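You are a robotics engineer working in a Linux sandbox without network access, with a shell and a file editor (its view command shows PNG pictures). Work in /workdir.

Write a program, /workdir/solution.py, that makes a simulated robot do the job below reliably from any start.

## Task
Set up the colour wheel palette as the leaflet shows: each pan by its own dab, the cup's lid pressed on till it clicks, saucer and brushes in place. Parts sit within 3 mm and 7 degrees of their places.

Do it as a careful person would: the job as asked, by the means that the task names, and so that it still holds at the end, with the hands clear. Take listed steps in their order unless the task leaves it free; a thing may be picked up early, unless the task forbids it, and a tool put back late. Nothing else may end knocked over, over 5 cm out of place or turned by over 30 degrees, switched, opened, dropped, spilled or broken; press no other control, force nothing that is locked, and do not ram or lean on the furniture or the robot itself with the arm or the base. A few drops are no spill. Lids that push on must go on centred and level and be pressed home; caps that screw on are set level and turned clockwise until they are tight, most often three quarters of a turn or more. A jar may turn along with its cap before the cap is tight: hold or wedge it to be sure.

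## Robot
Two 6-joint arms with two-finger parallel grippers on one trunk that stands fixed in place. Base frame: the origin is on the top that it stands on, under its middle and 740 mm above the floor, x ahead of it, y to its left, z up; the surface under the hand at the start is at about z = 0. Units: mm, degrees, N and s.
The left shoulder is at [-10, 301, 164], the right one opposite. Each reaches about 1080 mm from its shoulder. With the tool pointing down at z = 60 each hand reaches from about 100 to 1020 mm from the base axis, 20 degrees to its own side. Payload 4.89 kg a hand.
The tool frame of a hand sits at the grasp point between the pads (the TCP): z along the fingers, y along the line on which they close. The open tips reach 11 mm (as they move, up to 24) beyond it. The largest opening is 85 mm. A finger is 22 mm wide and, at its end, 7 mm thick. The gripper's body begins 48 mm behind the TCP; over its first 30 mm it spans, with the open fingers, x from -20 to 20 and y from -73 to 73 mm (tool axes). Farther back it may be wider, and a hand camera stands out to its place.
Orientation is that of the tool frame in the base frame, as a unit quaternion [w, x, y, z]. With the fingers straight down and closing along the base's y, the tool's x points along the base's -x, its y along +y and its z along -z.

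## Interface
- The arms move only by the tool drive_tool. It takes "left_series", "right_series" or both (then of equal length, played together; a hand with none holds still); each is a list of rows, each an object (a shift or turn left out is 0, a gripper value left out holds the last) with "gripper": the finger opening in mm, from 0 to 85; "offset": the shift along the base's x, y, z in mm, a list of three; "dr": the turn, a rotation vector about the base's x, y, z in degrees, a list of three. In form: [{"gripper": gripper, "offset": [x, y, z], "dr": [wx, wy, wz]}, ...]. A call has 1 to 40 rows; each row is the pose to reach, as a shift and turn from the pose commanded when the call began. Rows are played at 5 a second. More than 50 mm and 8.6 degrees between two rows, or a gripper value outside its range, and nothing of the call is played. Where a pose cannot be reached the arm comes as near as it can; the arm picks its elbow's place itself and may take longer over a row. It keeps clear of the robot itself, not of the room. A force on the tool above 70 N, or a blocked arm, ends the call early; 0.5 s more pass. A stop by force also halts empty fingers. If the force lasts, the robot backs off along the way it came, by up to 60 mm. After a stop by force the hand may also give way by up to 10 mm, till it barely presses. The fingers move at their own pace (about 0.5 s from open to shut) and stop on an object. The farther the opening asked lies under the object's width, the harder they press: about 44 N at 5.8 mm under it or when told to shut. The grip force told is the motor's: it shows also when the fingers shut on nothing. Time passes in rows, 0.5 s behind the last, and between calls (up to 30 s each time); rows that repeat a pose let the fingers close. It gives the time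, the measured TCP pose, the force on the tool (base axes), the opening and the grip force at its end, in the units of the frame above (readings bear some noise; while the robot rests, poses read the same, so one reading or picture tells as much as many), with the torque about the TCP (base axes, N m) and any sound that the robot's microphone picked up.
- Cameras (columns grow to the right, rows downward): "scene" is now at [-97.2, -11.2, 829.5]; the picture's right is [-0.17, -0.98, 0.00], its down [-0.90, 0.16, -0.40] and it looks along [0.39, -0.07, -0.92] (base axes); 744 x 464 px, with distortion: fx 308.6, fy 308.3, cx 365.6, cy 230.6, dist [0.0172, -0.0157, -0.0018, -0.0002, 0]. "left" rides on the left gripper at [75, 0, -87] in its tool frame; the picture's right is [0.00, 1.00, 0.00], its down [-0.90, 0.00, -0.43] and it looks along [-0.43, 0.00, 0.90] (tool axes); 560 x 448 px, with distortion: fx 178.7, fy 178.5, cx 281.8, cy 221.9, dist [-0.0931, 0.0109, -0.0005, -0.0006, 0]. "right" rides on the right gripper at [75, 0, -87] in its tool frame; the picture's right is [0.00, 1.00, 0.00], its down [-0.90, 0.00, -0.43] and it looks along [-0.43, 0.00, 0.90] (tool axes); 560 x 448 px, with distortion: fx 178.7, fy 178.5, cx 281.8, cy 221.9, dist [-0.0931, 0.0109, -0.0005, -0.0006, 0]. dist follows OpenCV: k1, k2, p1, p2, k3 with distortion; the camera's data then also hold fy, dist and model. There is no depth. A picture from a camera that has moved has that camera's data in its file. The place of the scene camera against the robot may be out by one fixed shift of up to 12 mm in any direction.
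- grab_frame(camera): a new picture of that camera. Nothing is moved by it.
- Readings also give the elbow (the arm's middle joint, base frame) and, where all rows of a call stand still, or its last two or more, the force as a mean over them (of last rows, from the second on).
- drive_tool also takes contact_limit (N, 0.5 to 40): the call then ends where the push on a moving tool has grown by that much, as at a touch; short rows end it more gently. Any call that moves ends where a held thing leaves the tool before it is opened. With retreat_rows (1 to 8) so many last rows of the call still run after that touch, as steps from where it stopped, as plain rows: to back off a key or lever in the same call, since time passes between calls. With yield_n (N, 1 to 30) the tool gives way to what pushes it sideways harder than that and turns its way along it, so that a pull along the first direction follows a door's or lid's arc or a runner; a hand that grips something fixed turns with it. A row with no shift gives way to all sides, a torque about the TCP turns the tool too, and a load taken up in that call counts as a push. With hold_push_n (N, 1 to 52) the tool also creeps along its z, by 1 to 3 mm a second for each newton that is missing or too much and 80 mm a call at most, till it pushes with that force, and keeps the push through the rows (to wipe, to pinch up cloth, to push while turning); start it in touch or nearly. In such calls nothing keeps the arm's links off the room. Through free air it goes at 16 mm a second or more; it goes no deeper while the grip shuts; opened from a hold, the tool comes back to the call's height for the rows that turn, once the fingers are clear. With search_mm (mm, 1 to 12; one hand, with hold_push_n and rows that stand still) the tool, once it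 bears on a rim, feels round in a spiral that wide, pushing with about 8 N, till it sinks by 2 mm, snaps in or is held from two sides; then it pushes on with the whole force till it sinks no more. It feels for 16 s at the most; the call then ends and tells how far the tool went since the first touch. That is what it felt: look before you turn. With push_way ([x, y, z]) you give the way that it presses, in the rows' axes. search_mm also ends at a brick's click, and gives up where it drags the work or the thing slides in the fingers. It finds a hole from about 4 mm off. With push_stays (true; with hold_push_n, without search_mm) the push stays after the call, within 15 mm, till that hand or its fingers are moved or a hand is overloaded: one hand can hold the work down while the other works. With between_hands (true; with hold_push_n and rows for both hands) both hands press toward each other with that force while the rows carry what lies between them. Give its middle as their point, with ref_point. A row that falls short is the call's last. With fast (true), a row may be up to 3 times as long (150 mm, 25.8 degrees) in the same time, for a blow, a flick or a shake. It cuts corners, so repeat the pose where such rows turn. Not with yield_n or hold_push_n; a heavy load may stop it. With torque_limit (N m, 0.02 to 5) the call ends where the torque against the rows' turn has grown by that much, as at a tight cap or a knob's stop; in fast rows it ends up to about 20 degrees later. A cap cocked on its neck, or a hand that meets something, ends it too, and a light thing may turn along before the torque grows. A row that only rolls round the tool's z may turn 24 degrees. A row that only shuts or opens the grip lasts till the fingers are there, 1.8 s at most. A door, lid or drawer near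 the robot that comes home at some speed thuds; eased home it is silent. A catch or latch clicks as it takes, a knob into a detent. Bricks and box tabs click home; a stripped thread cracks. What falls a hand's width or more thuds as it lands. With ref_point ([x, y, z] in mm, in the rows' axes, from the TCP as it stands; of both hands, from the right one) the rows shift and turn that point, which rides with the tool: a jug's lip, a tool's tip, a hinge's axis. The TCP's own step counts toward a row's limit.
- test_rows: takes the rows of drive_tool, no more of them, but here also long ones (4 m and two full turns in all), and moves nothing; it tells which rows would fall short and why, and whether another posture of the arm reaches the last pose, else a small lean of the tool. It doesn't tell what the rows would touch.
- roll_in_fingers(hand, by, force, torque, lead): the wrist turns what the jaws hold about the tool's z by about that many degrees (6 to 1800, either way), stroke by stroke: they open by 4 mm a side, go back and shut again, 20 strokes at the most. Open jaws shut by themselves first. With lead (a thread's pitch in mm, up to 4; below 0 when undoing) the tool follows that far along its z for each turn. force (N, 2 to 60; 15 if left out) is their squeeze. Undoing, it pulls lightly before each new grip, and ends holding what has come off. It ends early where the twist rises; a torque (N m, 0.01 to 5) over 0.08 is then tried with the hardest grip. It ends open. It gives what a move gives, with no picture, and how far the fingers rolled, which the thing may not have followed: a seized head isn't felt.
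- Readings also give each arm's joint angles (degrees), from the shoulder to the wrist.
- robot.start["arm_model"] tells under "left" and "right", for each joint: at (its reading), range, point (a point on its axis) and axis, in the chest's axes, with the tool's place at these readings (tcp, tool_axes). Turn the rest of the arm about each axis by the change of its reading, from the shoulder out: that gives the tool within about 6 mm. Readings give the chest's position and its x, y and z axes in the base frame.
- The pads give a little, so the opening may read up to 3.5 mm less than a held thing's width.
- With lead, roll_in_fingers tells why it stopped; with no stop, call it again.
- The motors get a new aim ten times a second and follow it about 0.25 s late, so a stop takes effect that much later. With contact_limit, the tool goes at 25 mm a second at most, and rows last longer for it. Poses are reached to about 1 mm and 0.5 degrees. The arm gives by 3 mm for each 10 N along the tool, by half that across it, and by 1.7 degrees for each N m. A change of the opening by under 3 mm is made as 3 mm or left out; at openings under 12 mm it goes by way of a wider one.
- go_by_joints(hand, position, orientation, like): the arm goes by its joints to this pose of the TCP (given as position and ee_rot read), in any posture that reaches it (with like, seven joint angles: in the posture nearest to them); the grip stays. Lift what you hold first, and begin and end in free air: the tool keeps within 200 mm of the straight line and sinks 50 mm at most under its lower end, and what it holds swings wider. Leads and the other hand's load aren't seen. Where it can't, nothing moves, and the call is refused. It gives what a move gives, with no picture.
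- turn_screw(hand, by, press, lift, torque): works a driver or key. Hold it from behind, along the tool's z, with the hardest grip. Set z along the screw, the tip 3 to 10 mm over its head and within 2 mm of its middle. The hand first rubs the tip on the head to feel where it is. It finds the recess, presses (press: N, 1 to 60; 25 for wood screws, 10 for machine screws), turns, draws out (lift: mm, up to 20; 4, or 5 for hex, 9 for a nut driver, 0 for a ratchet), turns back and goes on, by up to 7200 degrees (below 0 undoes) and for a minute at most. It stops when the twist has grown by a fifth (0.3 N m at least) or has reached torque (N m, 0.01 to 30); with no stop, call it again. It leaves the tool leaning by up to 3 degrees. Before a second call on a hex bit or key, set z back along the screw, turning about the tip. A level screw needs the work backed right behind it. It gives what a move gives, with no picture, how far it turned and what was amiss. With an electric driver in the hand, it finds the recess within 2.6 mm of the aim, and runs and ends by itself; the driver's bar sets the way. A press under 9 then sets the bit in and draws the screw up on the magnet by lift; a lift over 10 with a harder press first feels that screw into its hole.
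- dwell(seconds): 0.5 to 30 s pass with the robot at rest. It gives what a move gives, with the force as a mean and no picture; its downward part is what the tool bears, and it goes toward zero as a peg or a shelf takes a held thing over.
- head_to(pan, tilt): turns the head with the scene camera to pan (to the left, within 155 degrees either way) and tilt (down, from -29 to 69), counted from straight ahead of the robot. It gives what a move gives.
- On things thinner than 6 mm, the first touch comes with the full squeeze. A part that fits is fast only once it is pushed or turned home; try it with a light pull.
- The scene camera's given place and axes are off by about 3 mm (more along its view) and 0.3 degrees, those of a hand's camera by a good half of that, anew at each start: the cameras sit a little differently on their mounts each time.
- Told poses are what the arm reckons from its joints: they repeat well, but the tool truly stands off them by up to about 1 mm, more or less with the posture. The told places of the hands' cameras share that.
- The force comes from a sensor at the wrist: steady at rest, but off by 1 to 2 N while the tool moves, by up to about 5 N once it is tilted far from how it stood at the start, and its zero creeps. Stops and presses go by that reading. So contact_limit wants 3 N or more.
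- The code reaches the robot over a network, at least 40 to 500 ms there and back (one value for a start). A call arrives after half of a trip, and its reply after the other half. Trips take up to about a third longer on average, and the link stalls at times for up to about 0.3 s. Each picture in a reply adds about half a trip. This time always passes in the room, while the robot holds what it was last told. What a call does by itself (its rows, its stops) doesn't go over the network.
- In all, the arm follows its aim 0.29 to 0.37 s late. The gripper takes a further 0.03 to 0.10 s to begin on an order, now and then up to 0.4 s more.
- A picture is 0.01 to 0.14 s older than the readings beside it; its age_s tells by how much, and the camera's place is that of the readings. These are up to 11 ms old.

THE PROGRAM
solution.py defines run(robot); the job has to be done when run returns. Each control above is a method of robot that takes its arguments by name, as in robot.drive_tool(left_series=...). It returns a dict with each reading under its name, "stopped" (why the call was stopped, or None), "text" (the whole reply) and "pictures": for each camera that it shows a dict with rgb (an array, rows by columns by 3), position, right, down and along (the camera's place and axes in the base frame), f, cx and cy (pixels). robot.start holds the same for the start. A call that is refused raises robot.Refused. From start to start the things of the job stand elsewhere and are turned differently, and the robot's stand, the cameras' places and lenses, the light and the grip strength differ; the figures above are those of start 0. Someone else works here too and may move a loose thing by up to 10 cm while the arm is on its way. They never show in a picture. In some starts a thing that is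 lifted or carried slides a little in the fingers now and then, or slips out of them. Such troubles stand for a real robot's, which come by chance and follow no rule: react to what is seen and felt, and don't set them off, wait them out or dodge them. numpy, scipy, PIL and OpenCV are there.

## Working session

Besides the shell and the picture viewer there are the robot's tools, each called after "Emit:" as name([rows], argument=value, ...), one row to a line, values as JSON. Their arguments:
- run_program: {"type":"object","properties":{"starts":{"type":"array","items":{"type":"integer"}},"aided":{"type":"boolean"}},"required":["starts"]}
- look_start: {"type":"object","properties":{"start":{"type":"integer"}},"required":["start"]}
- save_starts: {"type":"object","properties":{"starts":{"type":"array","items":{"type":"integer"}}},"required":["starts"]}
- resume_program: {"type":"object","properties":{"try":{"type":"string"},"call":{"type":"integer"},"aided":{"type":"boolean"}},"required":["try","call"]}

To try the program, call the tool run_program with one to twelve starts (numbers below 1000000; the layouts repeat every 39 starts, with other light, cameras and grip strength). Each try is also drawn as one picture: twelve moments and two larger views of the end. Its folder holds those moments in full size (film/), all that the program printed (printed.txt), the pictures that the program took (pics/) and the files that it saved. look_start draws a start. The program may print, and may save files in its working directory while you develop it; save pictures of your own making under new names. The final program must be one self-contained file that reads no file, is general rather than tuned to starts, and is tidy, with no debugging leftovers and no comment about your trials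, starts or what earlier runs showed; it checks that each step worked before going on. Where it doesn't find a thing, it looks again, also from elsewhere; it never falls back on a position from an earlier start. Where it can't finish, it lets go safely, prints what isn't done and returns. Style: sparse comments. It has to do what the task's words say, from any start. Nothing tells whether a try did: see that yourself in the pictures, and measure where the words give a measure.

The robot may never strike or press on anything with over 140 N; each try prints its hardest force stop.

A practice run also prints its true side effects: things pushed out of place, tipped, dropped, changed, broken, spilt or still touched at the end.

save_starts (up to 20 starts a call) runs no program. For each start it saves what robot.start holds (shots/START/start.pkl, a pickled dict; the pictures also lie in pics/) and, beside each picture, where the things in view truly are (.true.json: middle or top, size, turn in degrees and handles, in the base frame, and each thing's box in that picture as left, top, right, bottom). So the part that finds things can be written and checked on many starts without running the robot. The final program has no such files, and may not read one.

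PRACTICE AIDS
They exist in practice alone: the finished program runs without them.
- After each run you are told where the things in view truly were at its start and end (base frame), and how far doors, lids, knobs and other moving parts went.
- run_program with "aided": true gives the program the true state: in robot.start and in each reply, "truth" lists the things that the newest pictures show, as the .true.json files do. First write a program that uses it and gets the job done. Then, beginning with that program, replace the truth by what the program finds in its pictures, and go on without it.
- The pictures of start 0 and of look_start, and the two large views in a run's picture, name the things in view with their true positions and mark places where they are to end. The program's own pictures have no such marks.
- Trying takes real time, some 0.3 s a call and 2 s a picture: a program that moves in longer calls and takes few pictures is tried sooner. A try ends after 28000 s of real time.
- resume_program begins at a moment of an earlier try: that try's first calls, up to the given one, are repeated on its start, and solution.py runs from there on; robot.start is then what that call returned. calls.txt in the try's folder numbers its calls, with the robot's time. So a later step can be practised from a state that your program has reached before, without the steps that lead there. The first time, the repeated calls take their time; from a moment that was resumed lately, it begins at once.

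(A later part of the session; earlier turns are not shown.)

View /workdir/tmp/endm.png

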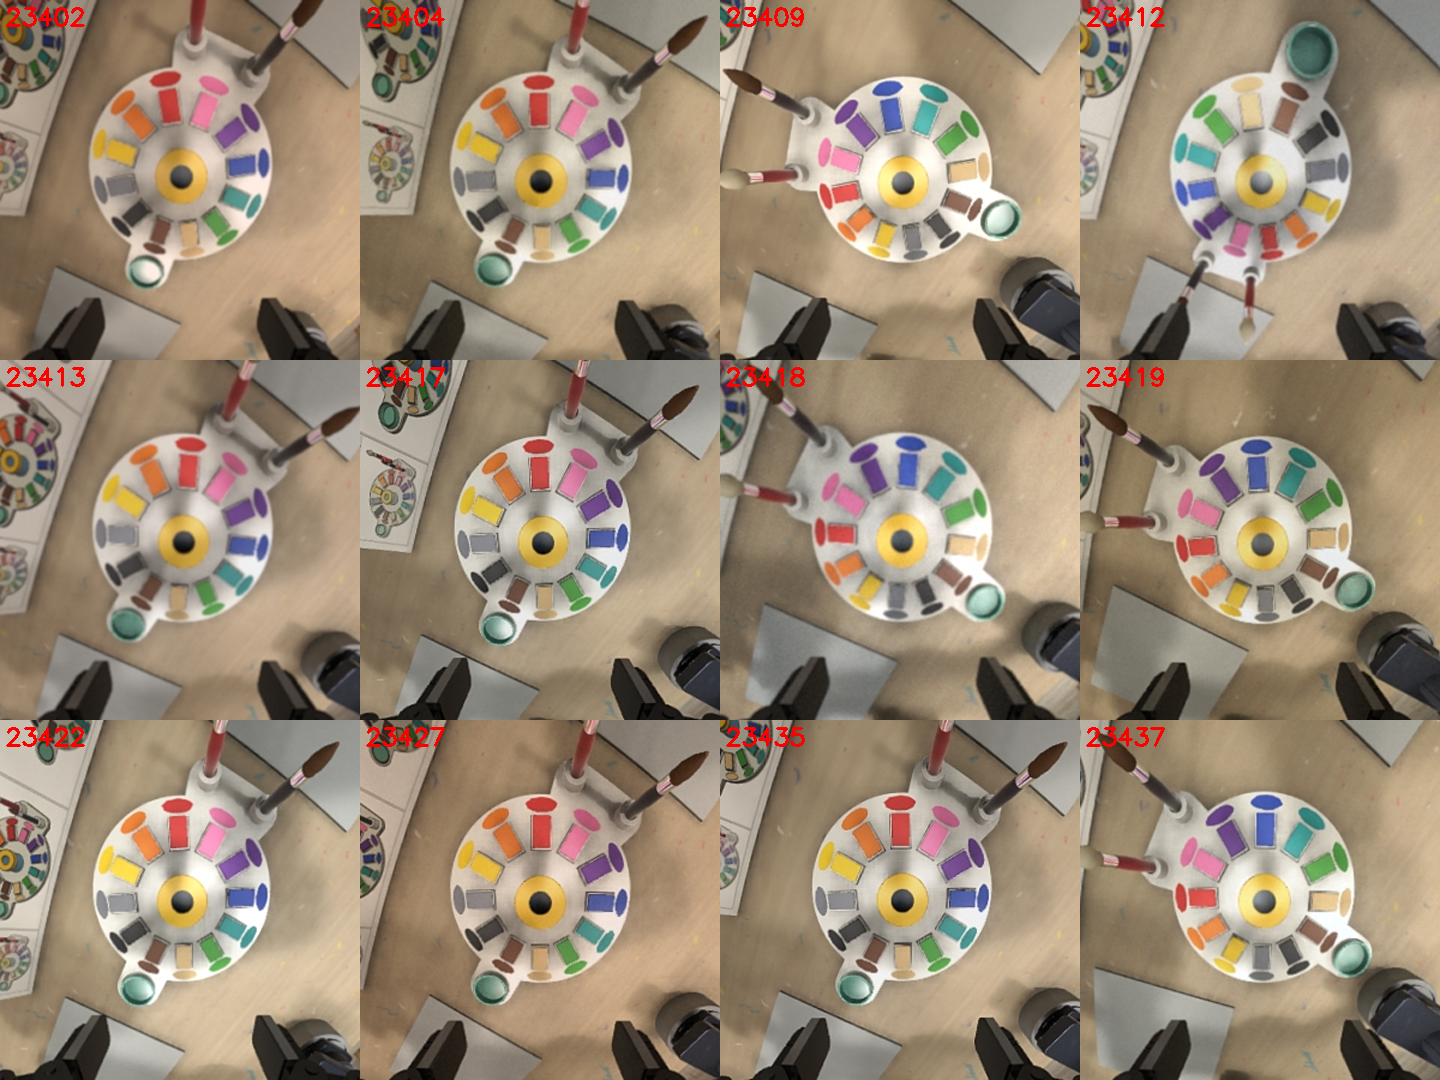

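```bash
cd /workdir && ls runs/063_start23402 && cat chk.py && for d in runs/063_*; do echo "== $d"; cat $d/printed.txt; done
```

```text
calls.txt
film
film.png
pics
printed.txt
solution.py
import numpy as np, sys
order='blue orange black green pink grey red teal brown yellow purple beige'.split()
ang=dict(red=30,orange=60,yellow=90,grey=120,black=150,brown=180,beige=210,green=240,teal=270,blue=300,purple=330,pink=0)
def chk(line):
    s,rest=line.split(':'); v=[list(map(float,g.split())) for g in rest.split(';')]
    px,py,yaw=v[0]; u=lambda a:np.array([np.cos(np.radians(a)),np.sin(np.radians(a))])
    c=np.array([px,py])+11.5*u(yaw)
    e=[np.hypot(*(np.array(p[:2])-c-72*u(yaw+ang[n]))) for n,p in zip(order,v[1:13])]
    a=[abs((p[2]-yaw-ang[n]+90)%180-90) for n,p in zip(order,v[1:13])]
    b=[np.hypot(*(np.array(p[:2])-c-123.6*u(yaw)-33.1*k*u(yaw+90))) for k,p in zip((1,-1),v[13:15])]
    print(s,'pan max %.1f mm %.0f deg; brushes %.1f %.1f; cup %.1f'%(max(e),max(a),*b,np.hypot(*(np.array(v[15][:2])-c))))
for l in sys.stdin:
    if l.strip(): chk(l)
== runs/063_start23402
Everything is in its place.
== runs/063_start23404
beige pan: the hand stopped short of the grip
Everything is in its place.
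== runs/063_start23409
red pan: it is not where it was
lid: it did not click
Everything is in its place.
== runs/063_start23412
Everything is in its place.
== runs/063_start23413
blue pan: the grip missed (16.4 mm)
blue pan: the grip missed (18.0 mm)
Everything is in its place.
== runs/063_start23417
Everything is in its place.
== runs/063_start23418
purple pan: the grip missed (38.4 mm)
pink pan: it is not where it was
grey pan: it is not where it was
grey pan: it does not go in
Everything is in its place.
== runs/063_start23419
red pan: it is not where it was
red pan: it is not where it was
yellow pan: the looks at it do not agree
Everything is in its place.
== runs/063_start23422
blue pan: it is not where it was
purple pan: the hand stopped short of the grip
Everything is in its place.
== runs/063_start23427
orange pan: it is not where it was
Everything is in its place.
== runs/063_start23435
beige pan: it does not go in
saucer: it is not where it was
Everything is in its place.
== runs/063_start23437
Everything is in its place.
```

```bash
cd /workdir && sed -n 1,600p solution.py
```

```text
"""Sets up the colour wheel palette: twelve pans, the cup with its lid, the saucer and two brushes."""
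import re

import cv2
import numpy as np
from scipy.optimize import linear_sum_assignment
from scipy.spatial.transform import Rotation

UP = np.array([0., 0., 1.])
DOWN = np.diag([-1., 1., -1.])


# ---------------------------------------------------------------- geometry

def norm(v):
    return np.linalg.norm(v, axis=-1)


def unit(v):
    return v / np.maximum(norm(v), 1e-9)[..., None]


def dot(a, b):
    return (a * b).sum(-1)


def rotation(v):
    return Rotation.from_rotvec(np.array(v, float), degrees=True).as_matrix()


def rotvec(R):
    return Rotation.from_matrix(R).as_rotvec(degrees=True)


def yawed(angle):
    return rotation(np.multiply.outer(angle, UP))


def frame(p=(0, 0, 0), R=np.eye(3)):
    p = np.asarray(p, float)
    T = np.zeros(np.broadcast_shapes(p.shape[:-1], R.shape[:-2]) + (4, 4))
    T[..., :3, :3], T[..., :3, 3], T[..., 3, 3] = R, p, 1
    return T


def inverse(T):
    return np.linalg.inv(T)


def apply(T, points):
    return np.asarray(points, float) @ T[:3, :3].T + T[:3, 3]


def shifted(T, by):
    return frame(T[..., :3, 3] + by, T[..., :3, :3])


def angle_between(a, b):
    return np.degrees(np.arccos(np.clip(dot(unit(a), unit(b)), -1, 1)))


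def swing(a, b):
    """Rotation vector of the shortest turn from direction a to direction b."""
    return unit(np.cross(a, b)) * angle_between(a, b)


def heading(v):
    return np.degrees(np.arctan2(v[..., 1], v[..., 0]))


def wrap(angle, period=360):
    return (angle + period / 2) % period - period / 2


def tool_pose(q):
    """Pose from (x, y, z, yaw, lean about x, lean about y); all zero angles point straight down."""
    q = np.asarray(q, float)
    lean = rotation(q[..., [4, 5, 5]] * [1, 1, 0])
    return frame(q[..., :3], lean @ yawed(q[..., 3]) @ DOWN)


def ring(radius, z=0., count=24):
    a = np.arange(count) * 2 * np.pi / count
    return np.c_[radius * np.cos(a), radius * np.sin(a), np.full(count, float(z))]


# ---------------------------------------------------------------- robot model

def fingertip(width):
    """How far the fingertips reach beyond the TCP at this opening."""
    return np.sqrt(57.15 ** 2 - (width / 2 - 5) ** 2) - 32.6


def hand_balls(width):
    """The hand with its camera as balls (x, y, z, radius) in the tool frame."""
    tip, half = fingertip(width), width / 2
    balls = [(0, 0, -76, 28), (0, 0, -115, 42), (0, 0, -158, 45), (0, 0, -200, 45), (76, 0, -108, 26)]
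    balls += [(-46, y, z, 12.5) for y in (-13, 0, 13) for z in (-98, -112)]
    for s in (-1, 1):
        balls += [(x, s * (half + 3.5), tip - back, 4.2) for x in (-7.5, 0, 7.5) for back in (3.5, 14)]
        balls += [(0, s * (half + 8), tip - 27, 11), (0, s * (half + 18), tip - 48, 17), (0, s * 50, -72, 21)]
    return np.array(balls, float)


def segment_distance(p, a, b):
    t = np.clip(dot(p - a, b - a) / dot(b - a, b - a), 0, 1)
    return norm(p - a - t[..., None] * (b - a))


def block(at, top, radius=0., half=(0., 0.), yaw=0.):
    """An upright obstacle whose footprint is a rectangle grown by radius."""
    return (at[0], at[1], np.cos(np.radians(yaw)), np.sin(np.radians(yaw)), half[0], half[1], radius, top)


def block_distance(p, blocks):
    x, y, c, s, hx, hy, radius, top = np.array(blocks, np.float32).T
    p = p.astype(np.float32)
    dx, dy, dz = p[..., :1] - x, p[..., 1:2] - y, p[..., 2:] - top
    u, v = abs(dx * c + dy * s) - hx, abs(dy * c - dx * s) - hy
    side = np.hypot(np.maximum(u, 0), np.maximum(v, 0)) + np.minimum(np.maximum(u, v), 0) - radius
    return (np.hypot(np.maximum(side, 0), np.maximum(dz, 0)) + np.minimum(np.maximum(side, dz), 0)).min(-1)


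class Posture:
    """Where the links of one arm (side 1 left, -1 right) are for an array of tool poses."""

    def __init__(self, side, T):
        x, y, z, p = (T[:, :3, k] for k in range(4))
        base = np.array([60., 420. * side, 164.])
        flange = p - 242 * z
        span = norm((flange - base)[:, :2])
        self.pan = heading(flange - base) + side * np.degrees(np.arcsin(np.minimum(134 / span, 1)))
        out = yawed(self.pan)[:, :, 0]
        inward = side * np.cross(out, UP)
        axis = unit(side * np.cross(inward, z))
        wrist = flange - 100 * axis
        reach, height = dot(wrist - base, out), wrist[:, 2] - base[2]
        bend = np.arccos(np.clip((reach ** 2 + height ** 2 - 425 ** 2 - 392 ** 2) / (2 * 425 * 392), -1, 1))
        lift = np.arctan2(reach, height) - np.arctan2(392 * np.sin(bend), 425 + 392 * np.cos(bend))
        elbow = base + 425 * (np.sin(lift)[:, None] * out + np.cos(lift)[:, None] * UP)
        self.roll = np.degrees(np.arctan2(dot(y, axis), -dot(x, axis)))
        self.room = 6 * np.min([172 - abs(self.roll), 163 - np.degrees(bend), np.degrees(bend) - 10,
                                (span - 140) / 6, 70 - abs(angle_between(z, inward) - 90)], 0)
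        fore = wrist - 127 * inward
        self.wrist = np.stack([flange, flange + 35 * axis, wrist], 1)
        self.forearm = np.stack([wrist - 64 * inward] + [fore + t * (elbow - fore) for t in (0, .2, .4, .6, .8)], 1)
        self.bars = [(base + 60 * inward, base + 150 * inward, 63), (base + 137 * inward, elbow + 137 * inward, 88)]


STAND = [block((60, y), top, radius) for y in (-420, 420) for top, radius in ((76, 103), (217, 85))]
STAND += [block((0, 0), 52, 55), block((0, 0), 170, 28)]
CAMERA = np.array([75., 0, -87, 1])
MAST = np.array([[10., 0, 100], [-100., 0, 830]])


# ---------------------------------------------------------------- pictures

def cuboid(xs, ys, zs):
    return np.array([(x, y, z) for x in xs for y in ys for z in zs], float)


def plane(xs, ys, z):
    return np.stack(np.broadcast_arrays(xs[None], ys[:, None], z), -1)


class View:
    """A picture with its camera; arm is the one that carries the camera, if any."""

    def __init__(self, picture, arm=None):
        self.rgb = cv2.GaussianBlur(picture['rgb'].astype(np.float32), (0, 0), .45)
        u, _, v = np.linalg.svd(np.array([picture[key] for key in ('right', 'down', 'along')], float))
        self.axes, self.place, self.arm = u @ v, np.array(picture['position'], float), arm
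        self.focal = np.array([picture['f'], picture.get('fy', picture['f'])])
        self.centre = np.array([picture['cx'], picture['cy']])
        self.dist = np.array(picture.get('dist', [0] * 5), float)
        self.open = np.zeros(self.rgb.shape[:2], np.uint8)
        self.open[3:-3, 3:-3] = 1
        if arm:
            self.tool = arm.pose
            self.mask_fingers(arm.reading('opening'))

    def mask_fingers(self, width):
        tip, half = fingertip(width), width / 2 + 1
        for s in (-1, 1):
            finger = cuboid((-11.5, 11.5), (s * half, s * (half + 7.5)), (tip - 42, tip + .5))
            links = np.array([(18, half + 8, tip - 40), (14, half + 24, tip - 48), (-14, half + 24, tip - 44),
                              (-14, half + 8, tip - 26), (-20, half, tip - 42), (20, half, tip - 42),
                              (16, half + 36, -66), (25, half + 36, -95), (25, 10, -95)]) * [1, s, 1]
            for points in (finger, links):
                self.mask(apply(self.tool, points))
        self.mask(apply(self.tool, np.vstack([cuboid([12], (-32, 32), [-47]), cuboid([40], (-40, 40), [-92])])))

    def mask(self, points):
        cv2.fillConvexPoly(self.open, cv2.convexHull(self.project(points).round().astype(np.int32)), 0)

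    @property
    def origin(self):
        return self.place + self.tool[:3, :3] @ self.arm.camera_shift if self.arm else self.place

    def project(self, points):
        local = (points - self.origin) @ self.axes.T
        xy = local[..., :2] / np.maximum(local[..., 2:], norm(local[..., :2])[..., None] / 3 + 1e-6)
        x, y = xy[..., 0], xy[..., 1]
        r = np.minimum(x * x + y * y, 5)
        k1, k2, p1, p2, k3 = self.dist
        gain = 1 + r * (k1 + r * (k2 + r * k3))
        bent = [x * gain + 2 * p1 * x * y + p2 * (r + 2 * x * x), y * gain + p1 * (r + 2 * y * y) + 2 * p2 * x * y]
        return np.stack(bent, -1) * self.focal + self.centre

    @staticmethod
    def lookup(image, uv, how):
        uv = uv.astype(np.float32)
        flat = uv.reshape(-1, uv.shape[-2], 2)
        return cv2.remap(image, flat, None, how).reshape(uv.shape[:-1] + image.shape[2:])

    def colours(self, uv):
        return self.lookup(self.rgb, uv, cv2.INTER_LINEAR) / np.float32(self.arm.white if self.arm else 1)

    def sees(self, uv):
        return self.lookup(self.open, uv, cv2.INTER_NEAREST) > 0

    def sample(self, points):
        uv = self.project(points)
        return self.colours(uv), self.sees(uv)

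    def overexposed(self, points):
        return np.median(self.lookup(self.rgb, self.project(points), cv2.INTER_LINEAR).max(-1)) > 248

    def scale(self, point):
        """Pixels per mm at that point."""
        return self.focal[0] / norm(point - self.origin)

    def top_view(self, xs, ys, z):
        return self.sample(plane(xs, ys, z))

    def edges(self, uv, normals, reach, slope):
        """Along each normal, the offset and strength of the best edge; slope rates colour steps."""
        steps = np.arange(-reach - 1, reach + 1.01, 1 / 3)
        line = uv[:, None] + steps[None, :, None] * normals[:, None]
        colours = self.colours(line)
        strength = slope(colours[:, :-4], colours[:, 4:])
        steps = steps[2:-2]
        left, middle, right = strength[:, :-2], strength[:, 1:-1], strength[:, 2:]
        tops = np.where((middle >= left) & (middle >= right), middle, 0)
        best = (np.arange(len(uv)), (tops * (1 - .5 * (steps[1:-1] / (reach + 1)) ** 2)).argmax(1))
        curve = np.minimum(left[best] - 2 * middle[best] + right[best], -1e-9)
        offset = steps[1:-1][best[1]] + np.clip((left[best] - right[best]) / curve / 2, -1, 1) / 3
        seen = self.sees(uv) & self.sees(uv + normals * (offset[:, None] + 1))
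        return offset, np.maximum(tops[best], 0), seen


def whitening(inner, outer):
    """How much whiter it gets from the inner colour to the outer one."""
    return (outer.min(-1) - inner.min(-1)) / (inner.mean(-1) + outer.mean(-1) + 30) * 2


def tint(rgb):
    """Colour without its brightness, as two opponent channels."""
    r, g, b = np.moveaxis(rgb / (rgb.sum(-1, keepdims=True) + 25), -1, 0)
    return np.stack([(2 * r - g - b) / 2, (g - b) * .866], -1)


def shades(rgb):
    """Tint and log brightness, weighted so that distances between colours compare."""
    return np.concatenate([2.5 * tint(rgb), np.log(rgb.mean(-1, keepdims=True) + 20)], -1)


def hue_match(rgb, hue, full):
    """0 to 1: how far the colour leans toward the hue (an angle); 1 from the saturation full on."""
    along, across = np.moveaxis(tint(rgb) @ yawed(hue)[:2, :2], -1, 0)
    return np.clip((along - 2 * abs(across)) / full, 0, 1)


def seen_colours(views, points):
    return np.vstack([rgb[seen] for rgb, seen in (view.sample(points) for view in views)])


def peaks(score, xs, ys, count, apart):
    """The highest places of a map as (value, x, y, index), at least apart cells from each other."""
    score, found = np.array(score, np.float32), []
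    for _ in range(count):
        j, i = np.unravel_index(score.argmax(), score.shape)
        found.append((score[j, i], xs[i], ys[j], (j, i)))
        cv2.circle(score, (int(i), int(j)), apart, -9, -1)
    return found


def fit_edges(views, outline, start, raters, reaches, prior, floor=.03):
    """Moves a model until its outlines lie on edges in the views.

    outline(view, x) gives the image normals and a function that maps parameters to the outline's pixels.
    Returns the parameters and, for each view, how well each visible outline point is backed by an edge.
    """
    x = np.array(start, float)
    for reach in reaches:
        matches = []
        for view, slope in zip(views, raters):
            pixels, normals, unit_length = outline(view, x)
            uv = pixels(x)
            span = max(reach * unit_length, 1.4)
            offset, strength, seen = view.edges(uv, normals, span, slope)
            weight = seen * strength / (strength + floor)
            matches.append((pixels, normals, uv + offset[:, None] * normals, weight, seen, span))
        for _ in range(3):
            def misses(x):
                return np.concatenate([dot(m[0](x) - m[2], m[1]) for m in matches] + [prior(x)])

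            miss = misses(x)
            slopes = np.stack([(misses(x + d) - miss) * 100 for d in np.eye(len(x)) / 100], 1)
            weights = np.concatenate([m[3] / (1 + (dot(m[0](x) - m[2], m[1]) * 3.5 / m[5]) ** 2) for m in matches])
            weighted = slopes.T * np.r_[weights, np.ones(len(miss) - len(weights))]
            x = x - np.linalg.solve(weighted @ slopes + .003 * np.eye(len(x)), weighted @ miss)
    return x, [(m[3] * np.exp(-(dot(m[0](x) - m[2], m[1]) / .8) ** 2))[m[4]] for m in matches]


# ---------------------------------------------------------------- the palette

PAINTS = {  # in the leaflet's order: direction on the wheel, hue, saturation, lightness against the surroundings
    'red': (30, 0, .35, -.3), 'orange': (60, 24, .31, -.12), 'yellow': (90, 51, .27, .03),
    'blue': (300, -130, .26, -.27), 'purple': (330, -90, .175, -.27), 'pink': (0, -30, .14, .12),
    'beige': (210, 39, .106, .13), 'green': (240, 116, .205, -.35), 'teal': (270, -178, .21, -.2),
    'grey': (120, -131, .026, -.12), 'black': (150, -127, .01, -.77), 'brown': (180, 19, .165, -.5)}
EMPTY_WELL, BARE_WHITE = (38, .028, -.3), (0, 0., .35)
PALETTE_TOP, WELL_FLOOR, SOCKET_TOP = 15., 9., 36.
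DAB = (99.5, 6.9, 16.3)


def palette_outline():
    """Points and outward normals of the dabs' rims in the palette's frame."""
    circle = ring(1, count=14)
    points = [(circle * [DAB[1], DAB[2], 0] + [DAB[0], 0, PALETTE_TOP]) @ yawed(a).T for a in range(0, 360, 30)]
    normals = [unit(circle * [DAB[2], DAB[1], 0]) @ yawed(a).T for a in range(0, 360, 30)]
    return np.vstack(points), np.vstack(normals)


def flat_pose(x):
    return frame([x[0], x[1], 0], yawed(x[2]))


def spot_palette(view):
    """Rough place and turn of the wheel of dabs, with a score."""
    step = 3.
    xs, ys = np.arange(30, 600, step), np.arange(-480, 420, step)
    rgb, seen = view.top_view(xs, ys, PALETTE_TOP)
    colour = cv2.GaussianBlur(tint(rgb), (0, 0), 1.)
    colour = (colour - cv2.GaussianBlur(colour, (0, 0), 7.)) * seen[..., None]
    maps = []
    for angle, hue, saturation, _ in PAINTS.values():
        if saturation > .13:
            along, across = np.moveaxis(colour @ yawed(hue)[:2, :2], -1, 0)
            match = np.clip((along - abs(across)) / .06, 0, 1).astype(np.float32)
            maps.append((angle, np.pad(cv2.GaussianBlur(match, (0, 0), 1.), 40)))
    best = (0, None)
    for yaw in range(0, 360, 4):
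        total = 0
        for angle, match in maps:
            i, j = 40 + np.round(yawed(yaw + angle)[:2, 0] * DAB[0] / step).astype(int)
            total = total + match[j:j + len(ys), i:i + len(xs)]
        j, i = np.unravel_index(total.argmax(), total.shape)
        if total[j, i] / len(maps) > best[0]:
            best = (total[j, i] / len(maps), np.array([xs[i], ys[j], yaw]))
    return best


def fit_palette(views, start, reaches=(7, 4, 2, 1), arm=None):
    """Refines the palette's (x, y, yaw); given an arm, also where its camera really sits."""
    points, normals = palette_outline()

    def outline(view, x):
        def pixels(x):
            shift = view.tool[:3, :3] @ x[4:] if arm else 0
            return view.project(apply(flat_pose(x), points + x[3] * normals) - shift)

        along = pixels(x + np.eye(len(x))[3]) - pixels(x)
        ahead = view.project(apply(flat_pose(x), points + np.cross(UP, normals)))
        across = unit(ahead - view.project(apply(flat_pose(x), points)))[:, ::-1] * [1, -1]
        return pixels, across * np.sign(dot(across, along))[:, None], view.scale(np.r_[x[:2], 0])

    x, backing = fit_edges(views, outline, np.r_[start, np.zeros(4 if arm else 1)], [whitening] * len(views),
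                           reaches, lambda x: x[3:] * [1, .05, .05, .05][:len(x) - 3], floor=.05)
    return x, np.concatenate(backing)


def white_balance(views, palette):
    """The colour cast of the views, from the brighter unclipped parts of the palette's white hub."""
    hub = apply(palette, np.vstack([ring(radius, PALETTE_TOP, 36) for radius in (33, 40, 47)]))
    rgb = seen_colours(views, hub)
    rgb = rgb[np.argsort(rgb.max(1))][:max((rgb.max(1) < 222).sum(), 20)]
    rgb = rgb[len(rgb) // 2:] + 1
    return np.median(rgb / rgb.mean(1, keepdims=True), 0)


# ---------------------------------------------------------------- the parts

MAT = 6.
WIDE, NARROW = (7, 5, 3, 2, 1, 1), (4, 3, 2, 1, 1)


def silhouette(view, T, solid, spacing=2.2):
    """Points of a convex solid (in its own frame) on its outline in the view, with the outward image normals."""
    uv = view.project(apply(T, solid))
    order = cv2.convexHull(uv.astype(np.float32), returnPoints=False)[:, 0]
    order = np.r_[order, order[0]]
    length = np.r_[0, np.cumsum(norm(np.diff(uv[order], axis=0)))]
    count = int(np.clip(length[-1] / spacing, 24, 70))
    at = np.interp((np.arange(count) + .5) / count * length[-1], length, np.arange(len(order)))
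    below = np.minimum(at.astype(int), len(order) - 2)
    a, b, t = order[below], order[below + 1], (at - below)[:, None]
    normals = unit(uv[b] - uv[a])[:, ::-1] * [1, -1]
    return solid[a] * (1 - t) + solid[b] * t, normals * np.sign(dot(normals, uv[a] - uv.mean(0)))[:, None]


def moved(T, x, pivot):
    """The pose T, turned by x[3:6] about its point pivot and shifted by x[:3]."""
    R = rotation(x[3:6]) @ T[:3, :3]
    return frame(apply(T, pivot) + x[:3] - R @ pivot, R)


def leaving(colour):
    """Rates steps out of a patch of that colour, whether lit or shaded."""
    own = tint(colour)

    def slope(inner, outer):
        before, after, lighter = norm(tint(inner) - own), norm(tint(outer) - own), whitening(inner, outer)
        step = np.maximum(lighter, -lighter / 2) + 3 * (after - before)
        return step / (1 + (before / (.04 + .35 * norm(own))) ** 2)

    return slope


def mismatch(looks, paint, spread):
    hue, saturation, lightness = paint
    along, across = looks[:2] @ yawed(hue)[:2, :2]
    return norm(np.array([(along - saturation) / max(.012 + .25 * min(along, saturation), .02),
                          across / (.012 + .06 * saturation), (looks[2] - lightness) / spread]))


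def mean_backing(backing):
    return np.nansum(backing) / max(np.isfinite(backing).sum(), 1)


def crisp(slope):
    """The slope without soft shadow edges, averaged along the outline."""
    def rate(inner, outer):
        steps = slope(inner, outer)
        return cv2.blur(steps - .7 * cv2.blur(steps, (13, 1), borderType=cv2.BORDER_REPLICATE), (1, 3))

    return rate


def best_turns(rate, layers, seens, angles):
    """Rates each top view turned by each angle; gives the best mean rating per cell and the angle that had it."""
    rows, columns = seens[0].shape
    big, maps = int(np.hypot(rows, columns)), []
    for angle in angles:
        turn = cv2.getRotationMatrix2D((columns / 2, rows / 2), angle, 1)
        turn[:, 2] += (big - columns) / 2, (big - rows) / 2
        total = 0
        for image, seen in zip(layers, seens):
            score = rate(cv2.warpAffine(np.float32(image), turn, (big, big)))
            score = cv2.warpAffine(score, turn, (columns, rows), flags=cv2.WARP_INVERSE_MAP)
            total = total + cv2.dilate(score, np.ones((3, 3))) * seen
        maps.append(total / np.maximum(sum(seens), 1.3))
    return cv2.GaussianBlur(np.max(maps, 0), (0, 0), .8), np.array(angles)[np.argmax(maps, 0)]


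def spot_rectangles(views, xs, ys, z, half):
    """Rated poses at which the views show an even rectangle of those half sides with sharp, straight edges."""
    a, b = np.round(np.array(half) / (xs[1] - xs[0])).astype(int)
    kernel = np.array([[-.5, 0, 1, 0, -.5]])

    def size_of(image):
        return np.sqrt(cv2.transform(image * image, np.ones((1, 3))))

    def rate(image):
        ends = cv2.filter2D(cv2.blur(image, (1, 3)), -1, kernel)
        flanks = cv2.filter2D(cv2.blur(image, (3, 1)), -1, kernel.T)
        busy = size_of(ends) + size_of(flanks)
        inside = cv2.blur(busy, (2 * a - 11, max(2 * b - 11, 1))) * 1.3 + .006
        sides = []
        for bend, axis, window, slack, offset in ((ends, 1, (1, 2 * b - 5), (1, 3), a),
                                                  (flanks, 0, (2 * a - 7, 1), (3, 1), b)):
            line = cv2.dilate(size_of(cv2.blur(bend, window)), np.ones(slack))
            clutter = cv2.dilate(cv2.blur(busy, window), np.ones(slack))
            sides += [np.roll(line, s, axis) / (np.roll(clutter, s, axis) + inside) for s in (-offset, offset)]
        return np.sqrt(np.sqrt(np.prod(np.array(sides) + .1, 0))) - .1

    tops, seens = zip(*(view.top_view(xs, ys, z) for view in views))
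    best, angles = best_turns(rate, [shades(rgb) for rgb in tops], seens, range(0, 180, 10))
    return [(score, frame([x, y, z], yawed(angles[at]))) for score, x, y, at in peaks(best, xs, ys, 70, 17)]


class Part:
    """A thing to be placed. Its frame sits in the middle of its underside; pose is where it was last known to be."""
    size = solid = balls = lows = None
    seat_turns = range(0, 360, 20)
    radius, squeeze, depth, level_bonus = 0, 4.5, PALETTE_TOP - WELL_FLOOR, .03
    least_slant, pushes, roll_axis, play = 0, (4, 7), 0, 2.8

    def __init__(self, name, seat):
        self.name, self.seat, self.size = name, seat, np.array(self.size, float)
        self.pose, self.views, self.lost, self.done = None, [], True, False
        self.misses, self.hunches, self.tried_grips = [], [], []

    def found(self, T, views):
        self.pose, self.views, self.lost, self.hunches = T, list(views), False, []

    def follow_hunch(self, least):
        rating, *sighting = max(self.hunches + [(least,)], key=lambda hunch: hunch[0])
        if rating > least:
            self.found(*sighting)

    def missed(self):
        self.lost = True
        self.misses.append(self.middle(self.pose)[:2])

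    def doubted(self, T):
        """Whether the part was believed to be there twice before, and was not."""
        return sum(norm(self.middle(T)[:2] - miss) < 16 for miss in self.misses) > 1

    @staticmethod
    def upright(T):
        return T[2, 2] > .65

    def middle(self, T):
        return apply(T, UP * self.size[2] / 2)

    def rest(self, T):
        """The frame and the size of the part as it lies: z is the axis that is most nearly up."""
        k = abs(T[2, :3]).argmax()
        z, x = np.eye(3)[k] * np.sign(T[2, k]), np.eye(3)[int(k == 0)]
        turn = np.c_[x, np.cross(z, x), z]
        size = self.size @ abs(turn)
        return frame(UP * self.size[2] / 2 - z * size[2] / 2, turn), size

    def tilt(self, T):
        return angle_between((T @ self.rest(T)[0])[:3, 2], UP)

    def twist(self, T, other):
        return 0 if self.radius else abs(wrap(heading(T[:3, 0]) - heading(other[:3, 0]), 180))

    def levelled(self, T):
        return moved(T, np.r_[0, 0, 0, swing((T @ self.rest(T)[0])[:3, 2], UP)], self.solid.mean(0))

    def lowest(self, T):
        return (apply(T, self.balls[:, :3])[:, 2] - self.balls[:, 3]).min()

    def blocks(self):
        middle, yaw = self.middle(self.pose), heading((self.pose @ self.rest(self.pose)[0])[:3, 0])
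        points, size = apply(self.pose, self.balls[:, :3]), self.balls[0, 3]
        reach = (points - middle) @ yawed(yaw)[:, :2]
        if self.round_now():
            return [block(middle, points[:, 2].max() + size, norm(reach).max() + size)]
        return [block(middle, points[:, 2].max() + size, size, abs(reach).max(0), yaw)]

    def round_now(self):
        return self.radius > 0 and abs(self.pose[2, 2]) > .65

    def heights(self):
        """How far above its underside the fingertips may be when they grip it as it lies."""
        return self.lows if self.round_now() or not self.radius else (self.radius - 4.5, self.radius - 3)

    @property
    def above(self):
        return self.rest(self.pose)[1][2] - self.heights()[0] + 14

    def grips(self, level):
        """Ways to hold the part as it lies: costs, tool poses in its frame, widths, openings, and which are exact.

        Level 0 holds it nearly straight, 1 leans the hand, and 2 and 3 also grip it askew or off its middle.
        """
        rest, size = self.rest(self.pose)
        leans = range(-36, 66, (4, 4, 5, 10)[level]) if level else range(-16, 17, 8)
        odd = ([0], [0], (-1, 0, 1), (-2, -1, 0, 1, 2))[level]
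        turns = range(0, 360, (60 if level > 1 else 20) if self.round_now() else 90)
        lean, turn, low, shift, skew, roll = (
            a.ravel() for a in np.meshgrid(leans, turns, self.heights(), np.unique(np.sign(odd)), odd, odd))
        width, length = np.where(turn % 180 == 0, size[[1, 0], None], size[:2, None])
        sin, uneven = np.sin(np.radians(lean)), width / 2 * np.sin(np.radians(12 * abs(roll)))
        low = np.maximum(low, uneven + 1.5)
        R = rotation(np.outer(lean, [0, 1, 0])) @ DOWN
        tip = np.c_[shift * (0 if self.round_now() else np.minimum(.29 * length, 16)) - 11 * sin, 0 * sin,
                    low - 2 * abs(lean) / 65 + 11 * abs(sin) - 10]
        wrist = frame(10 * UP, yawed(turn + 16 * skew) @ rotation(np.outer(roll, [12, 0, 0])))
        reach = fingertip(np.minimum(width, 85) - 2)
        tools = rest @ wrist @ frame(tip - reach[:, None] * R[:, :, 2], R)
        over_rim = tools[:, 2, 3] + reach * tools[:, 2, 2] - 11 * abs(tools[:, 2, 0]) - min(self.depth, self.lows[0])
        slant = angle_between(tools[:, :3, 2], -UP)
        righted = (tools[:, 2, :3] @ (rotation(np.outer(range(-35, 66, 5), [0, 1, 0])) @ DOWN)[:, 2].T).max(1)
        askew = (1 - abs(tools[:, self.roll_axis, 1])) * (not self.upright(self.pose))
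        cost = (5 * askew + slant / (3 if self.round_now() else 8) + 12 * (1 - righted) + (low - low.min()) / 2
                + 2.5 * abs(shift) + 2 * abs(skew) + 3 * abs(roll))
        exact = (skew == 0) & (roll == 0) & (slant < 47) & (over_rim > -2)
        sound = (width < 60) & (low + uneven < size[2] - 4.6)
        return [a[sound] for a in (cost, tools, width, width + 12 + 8 * abs(skew), exact)]

    def awkward(self, T):
        """The cost of being put down in that attitude."""
        tilt = angle_between(T[:3, 2], UP)
        return tilt / 6 if tilt < 28 else 10 + self.tilt(T) / 3 + tilt / 15
```

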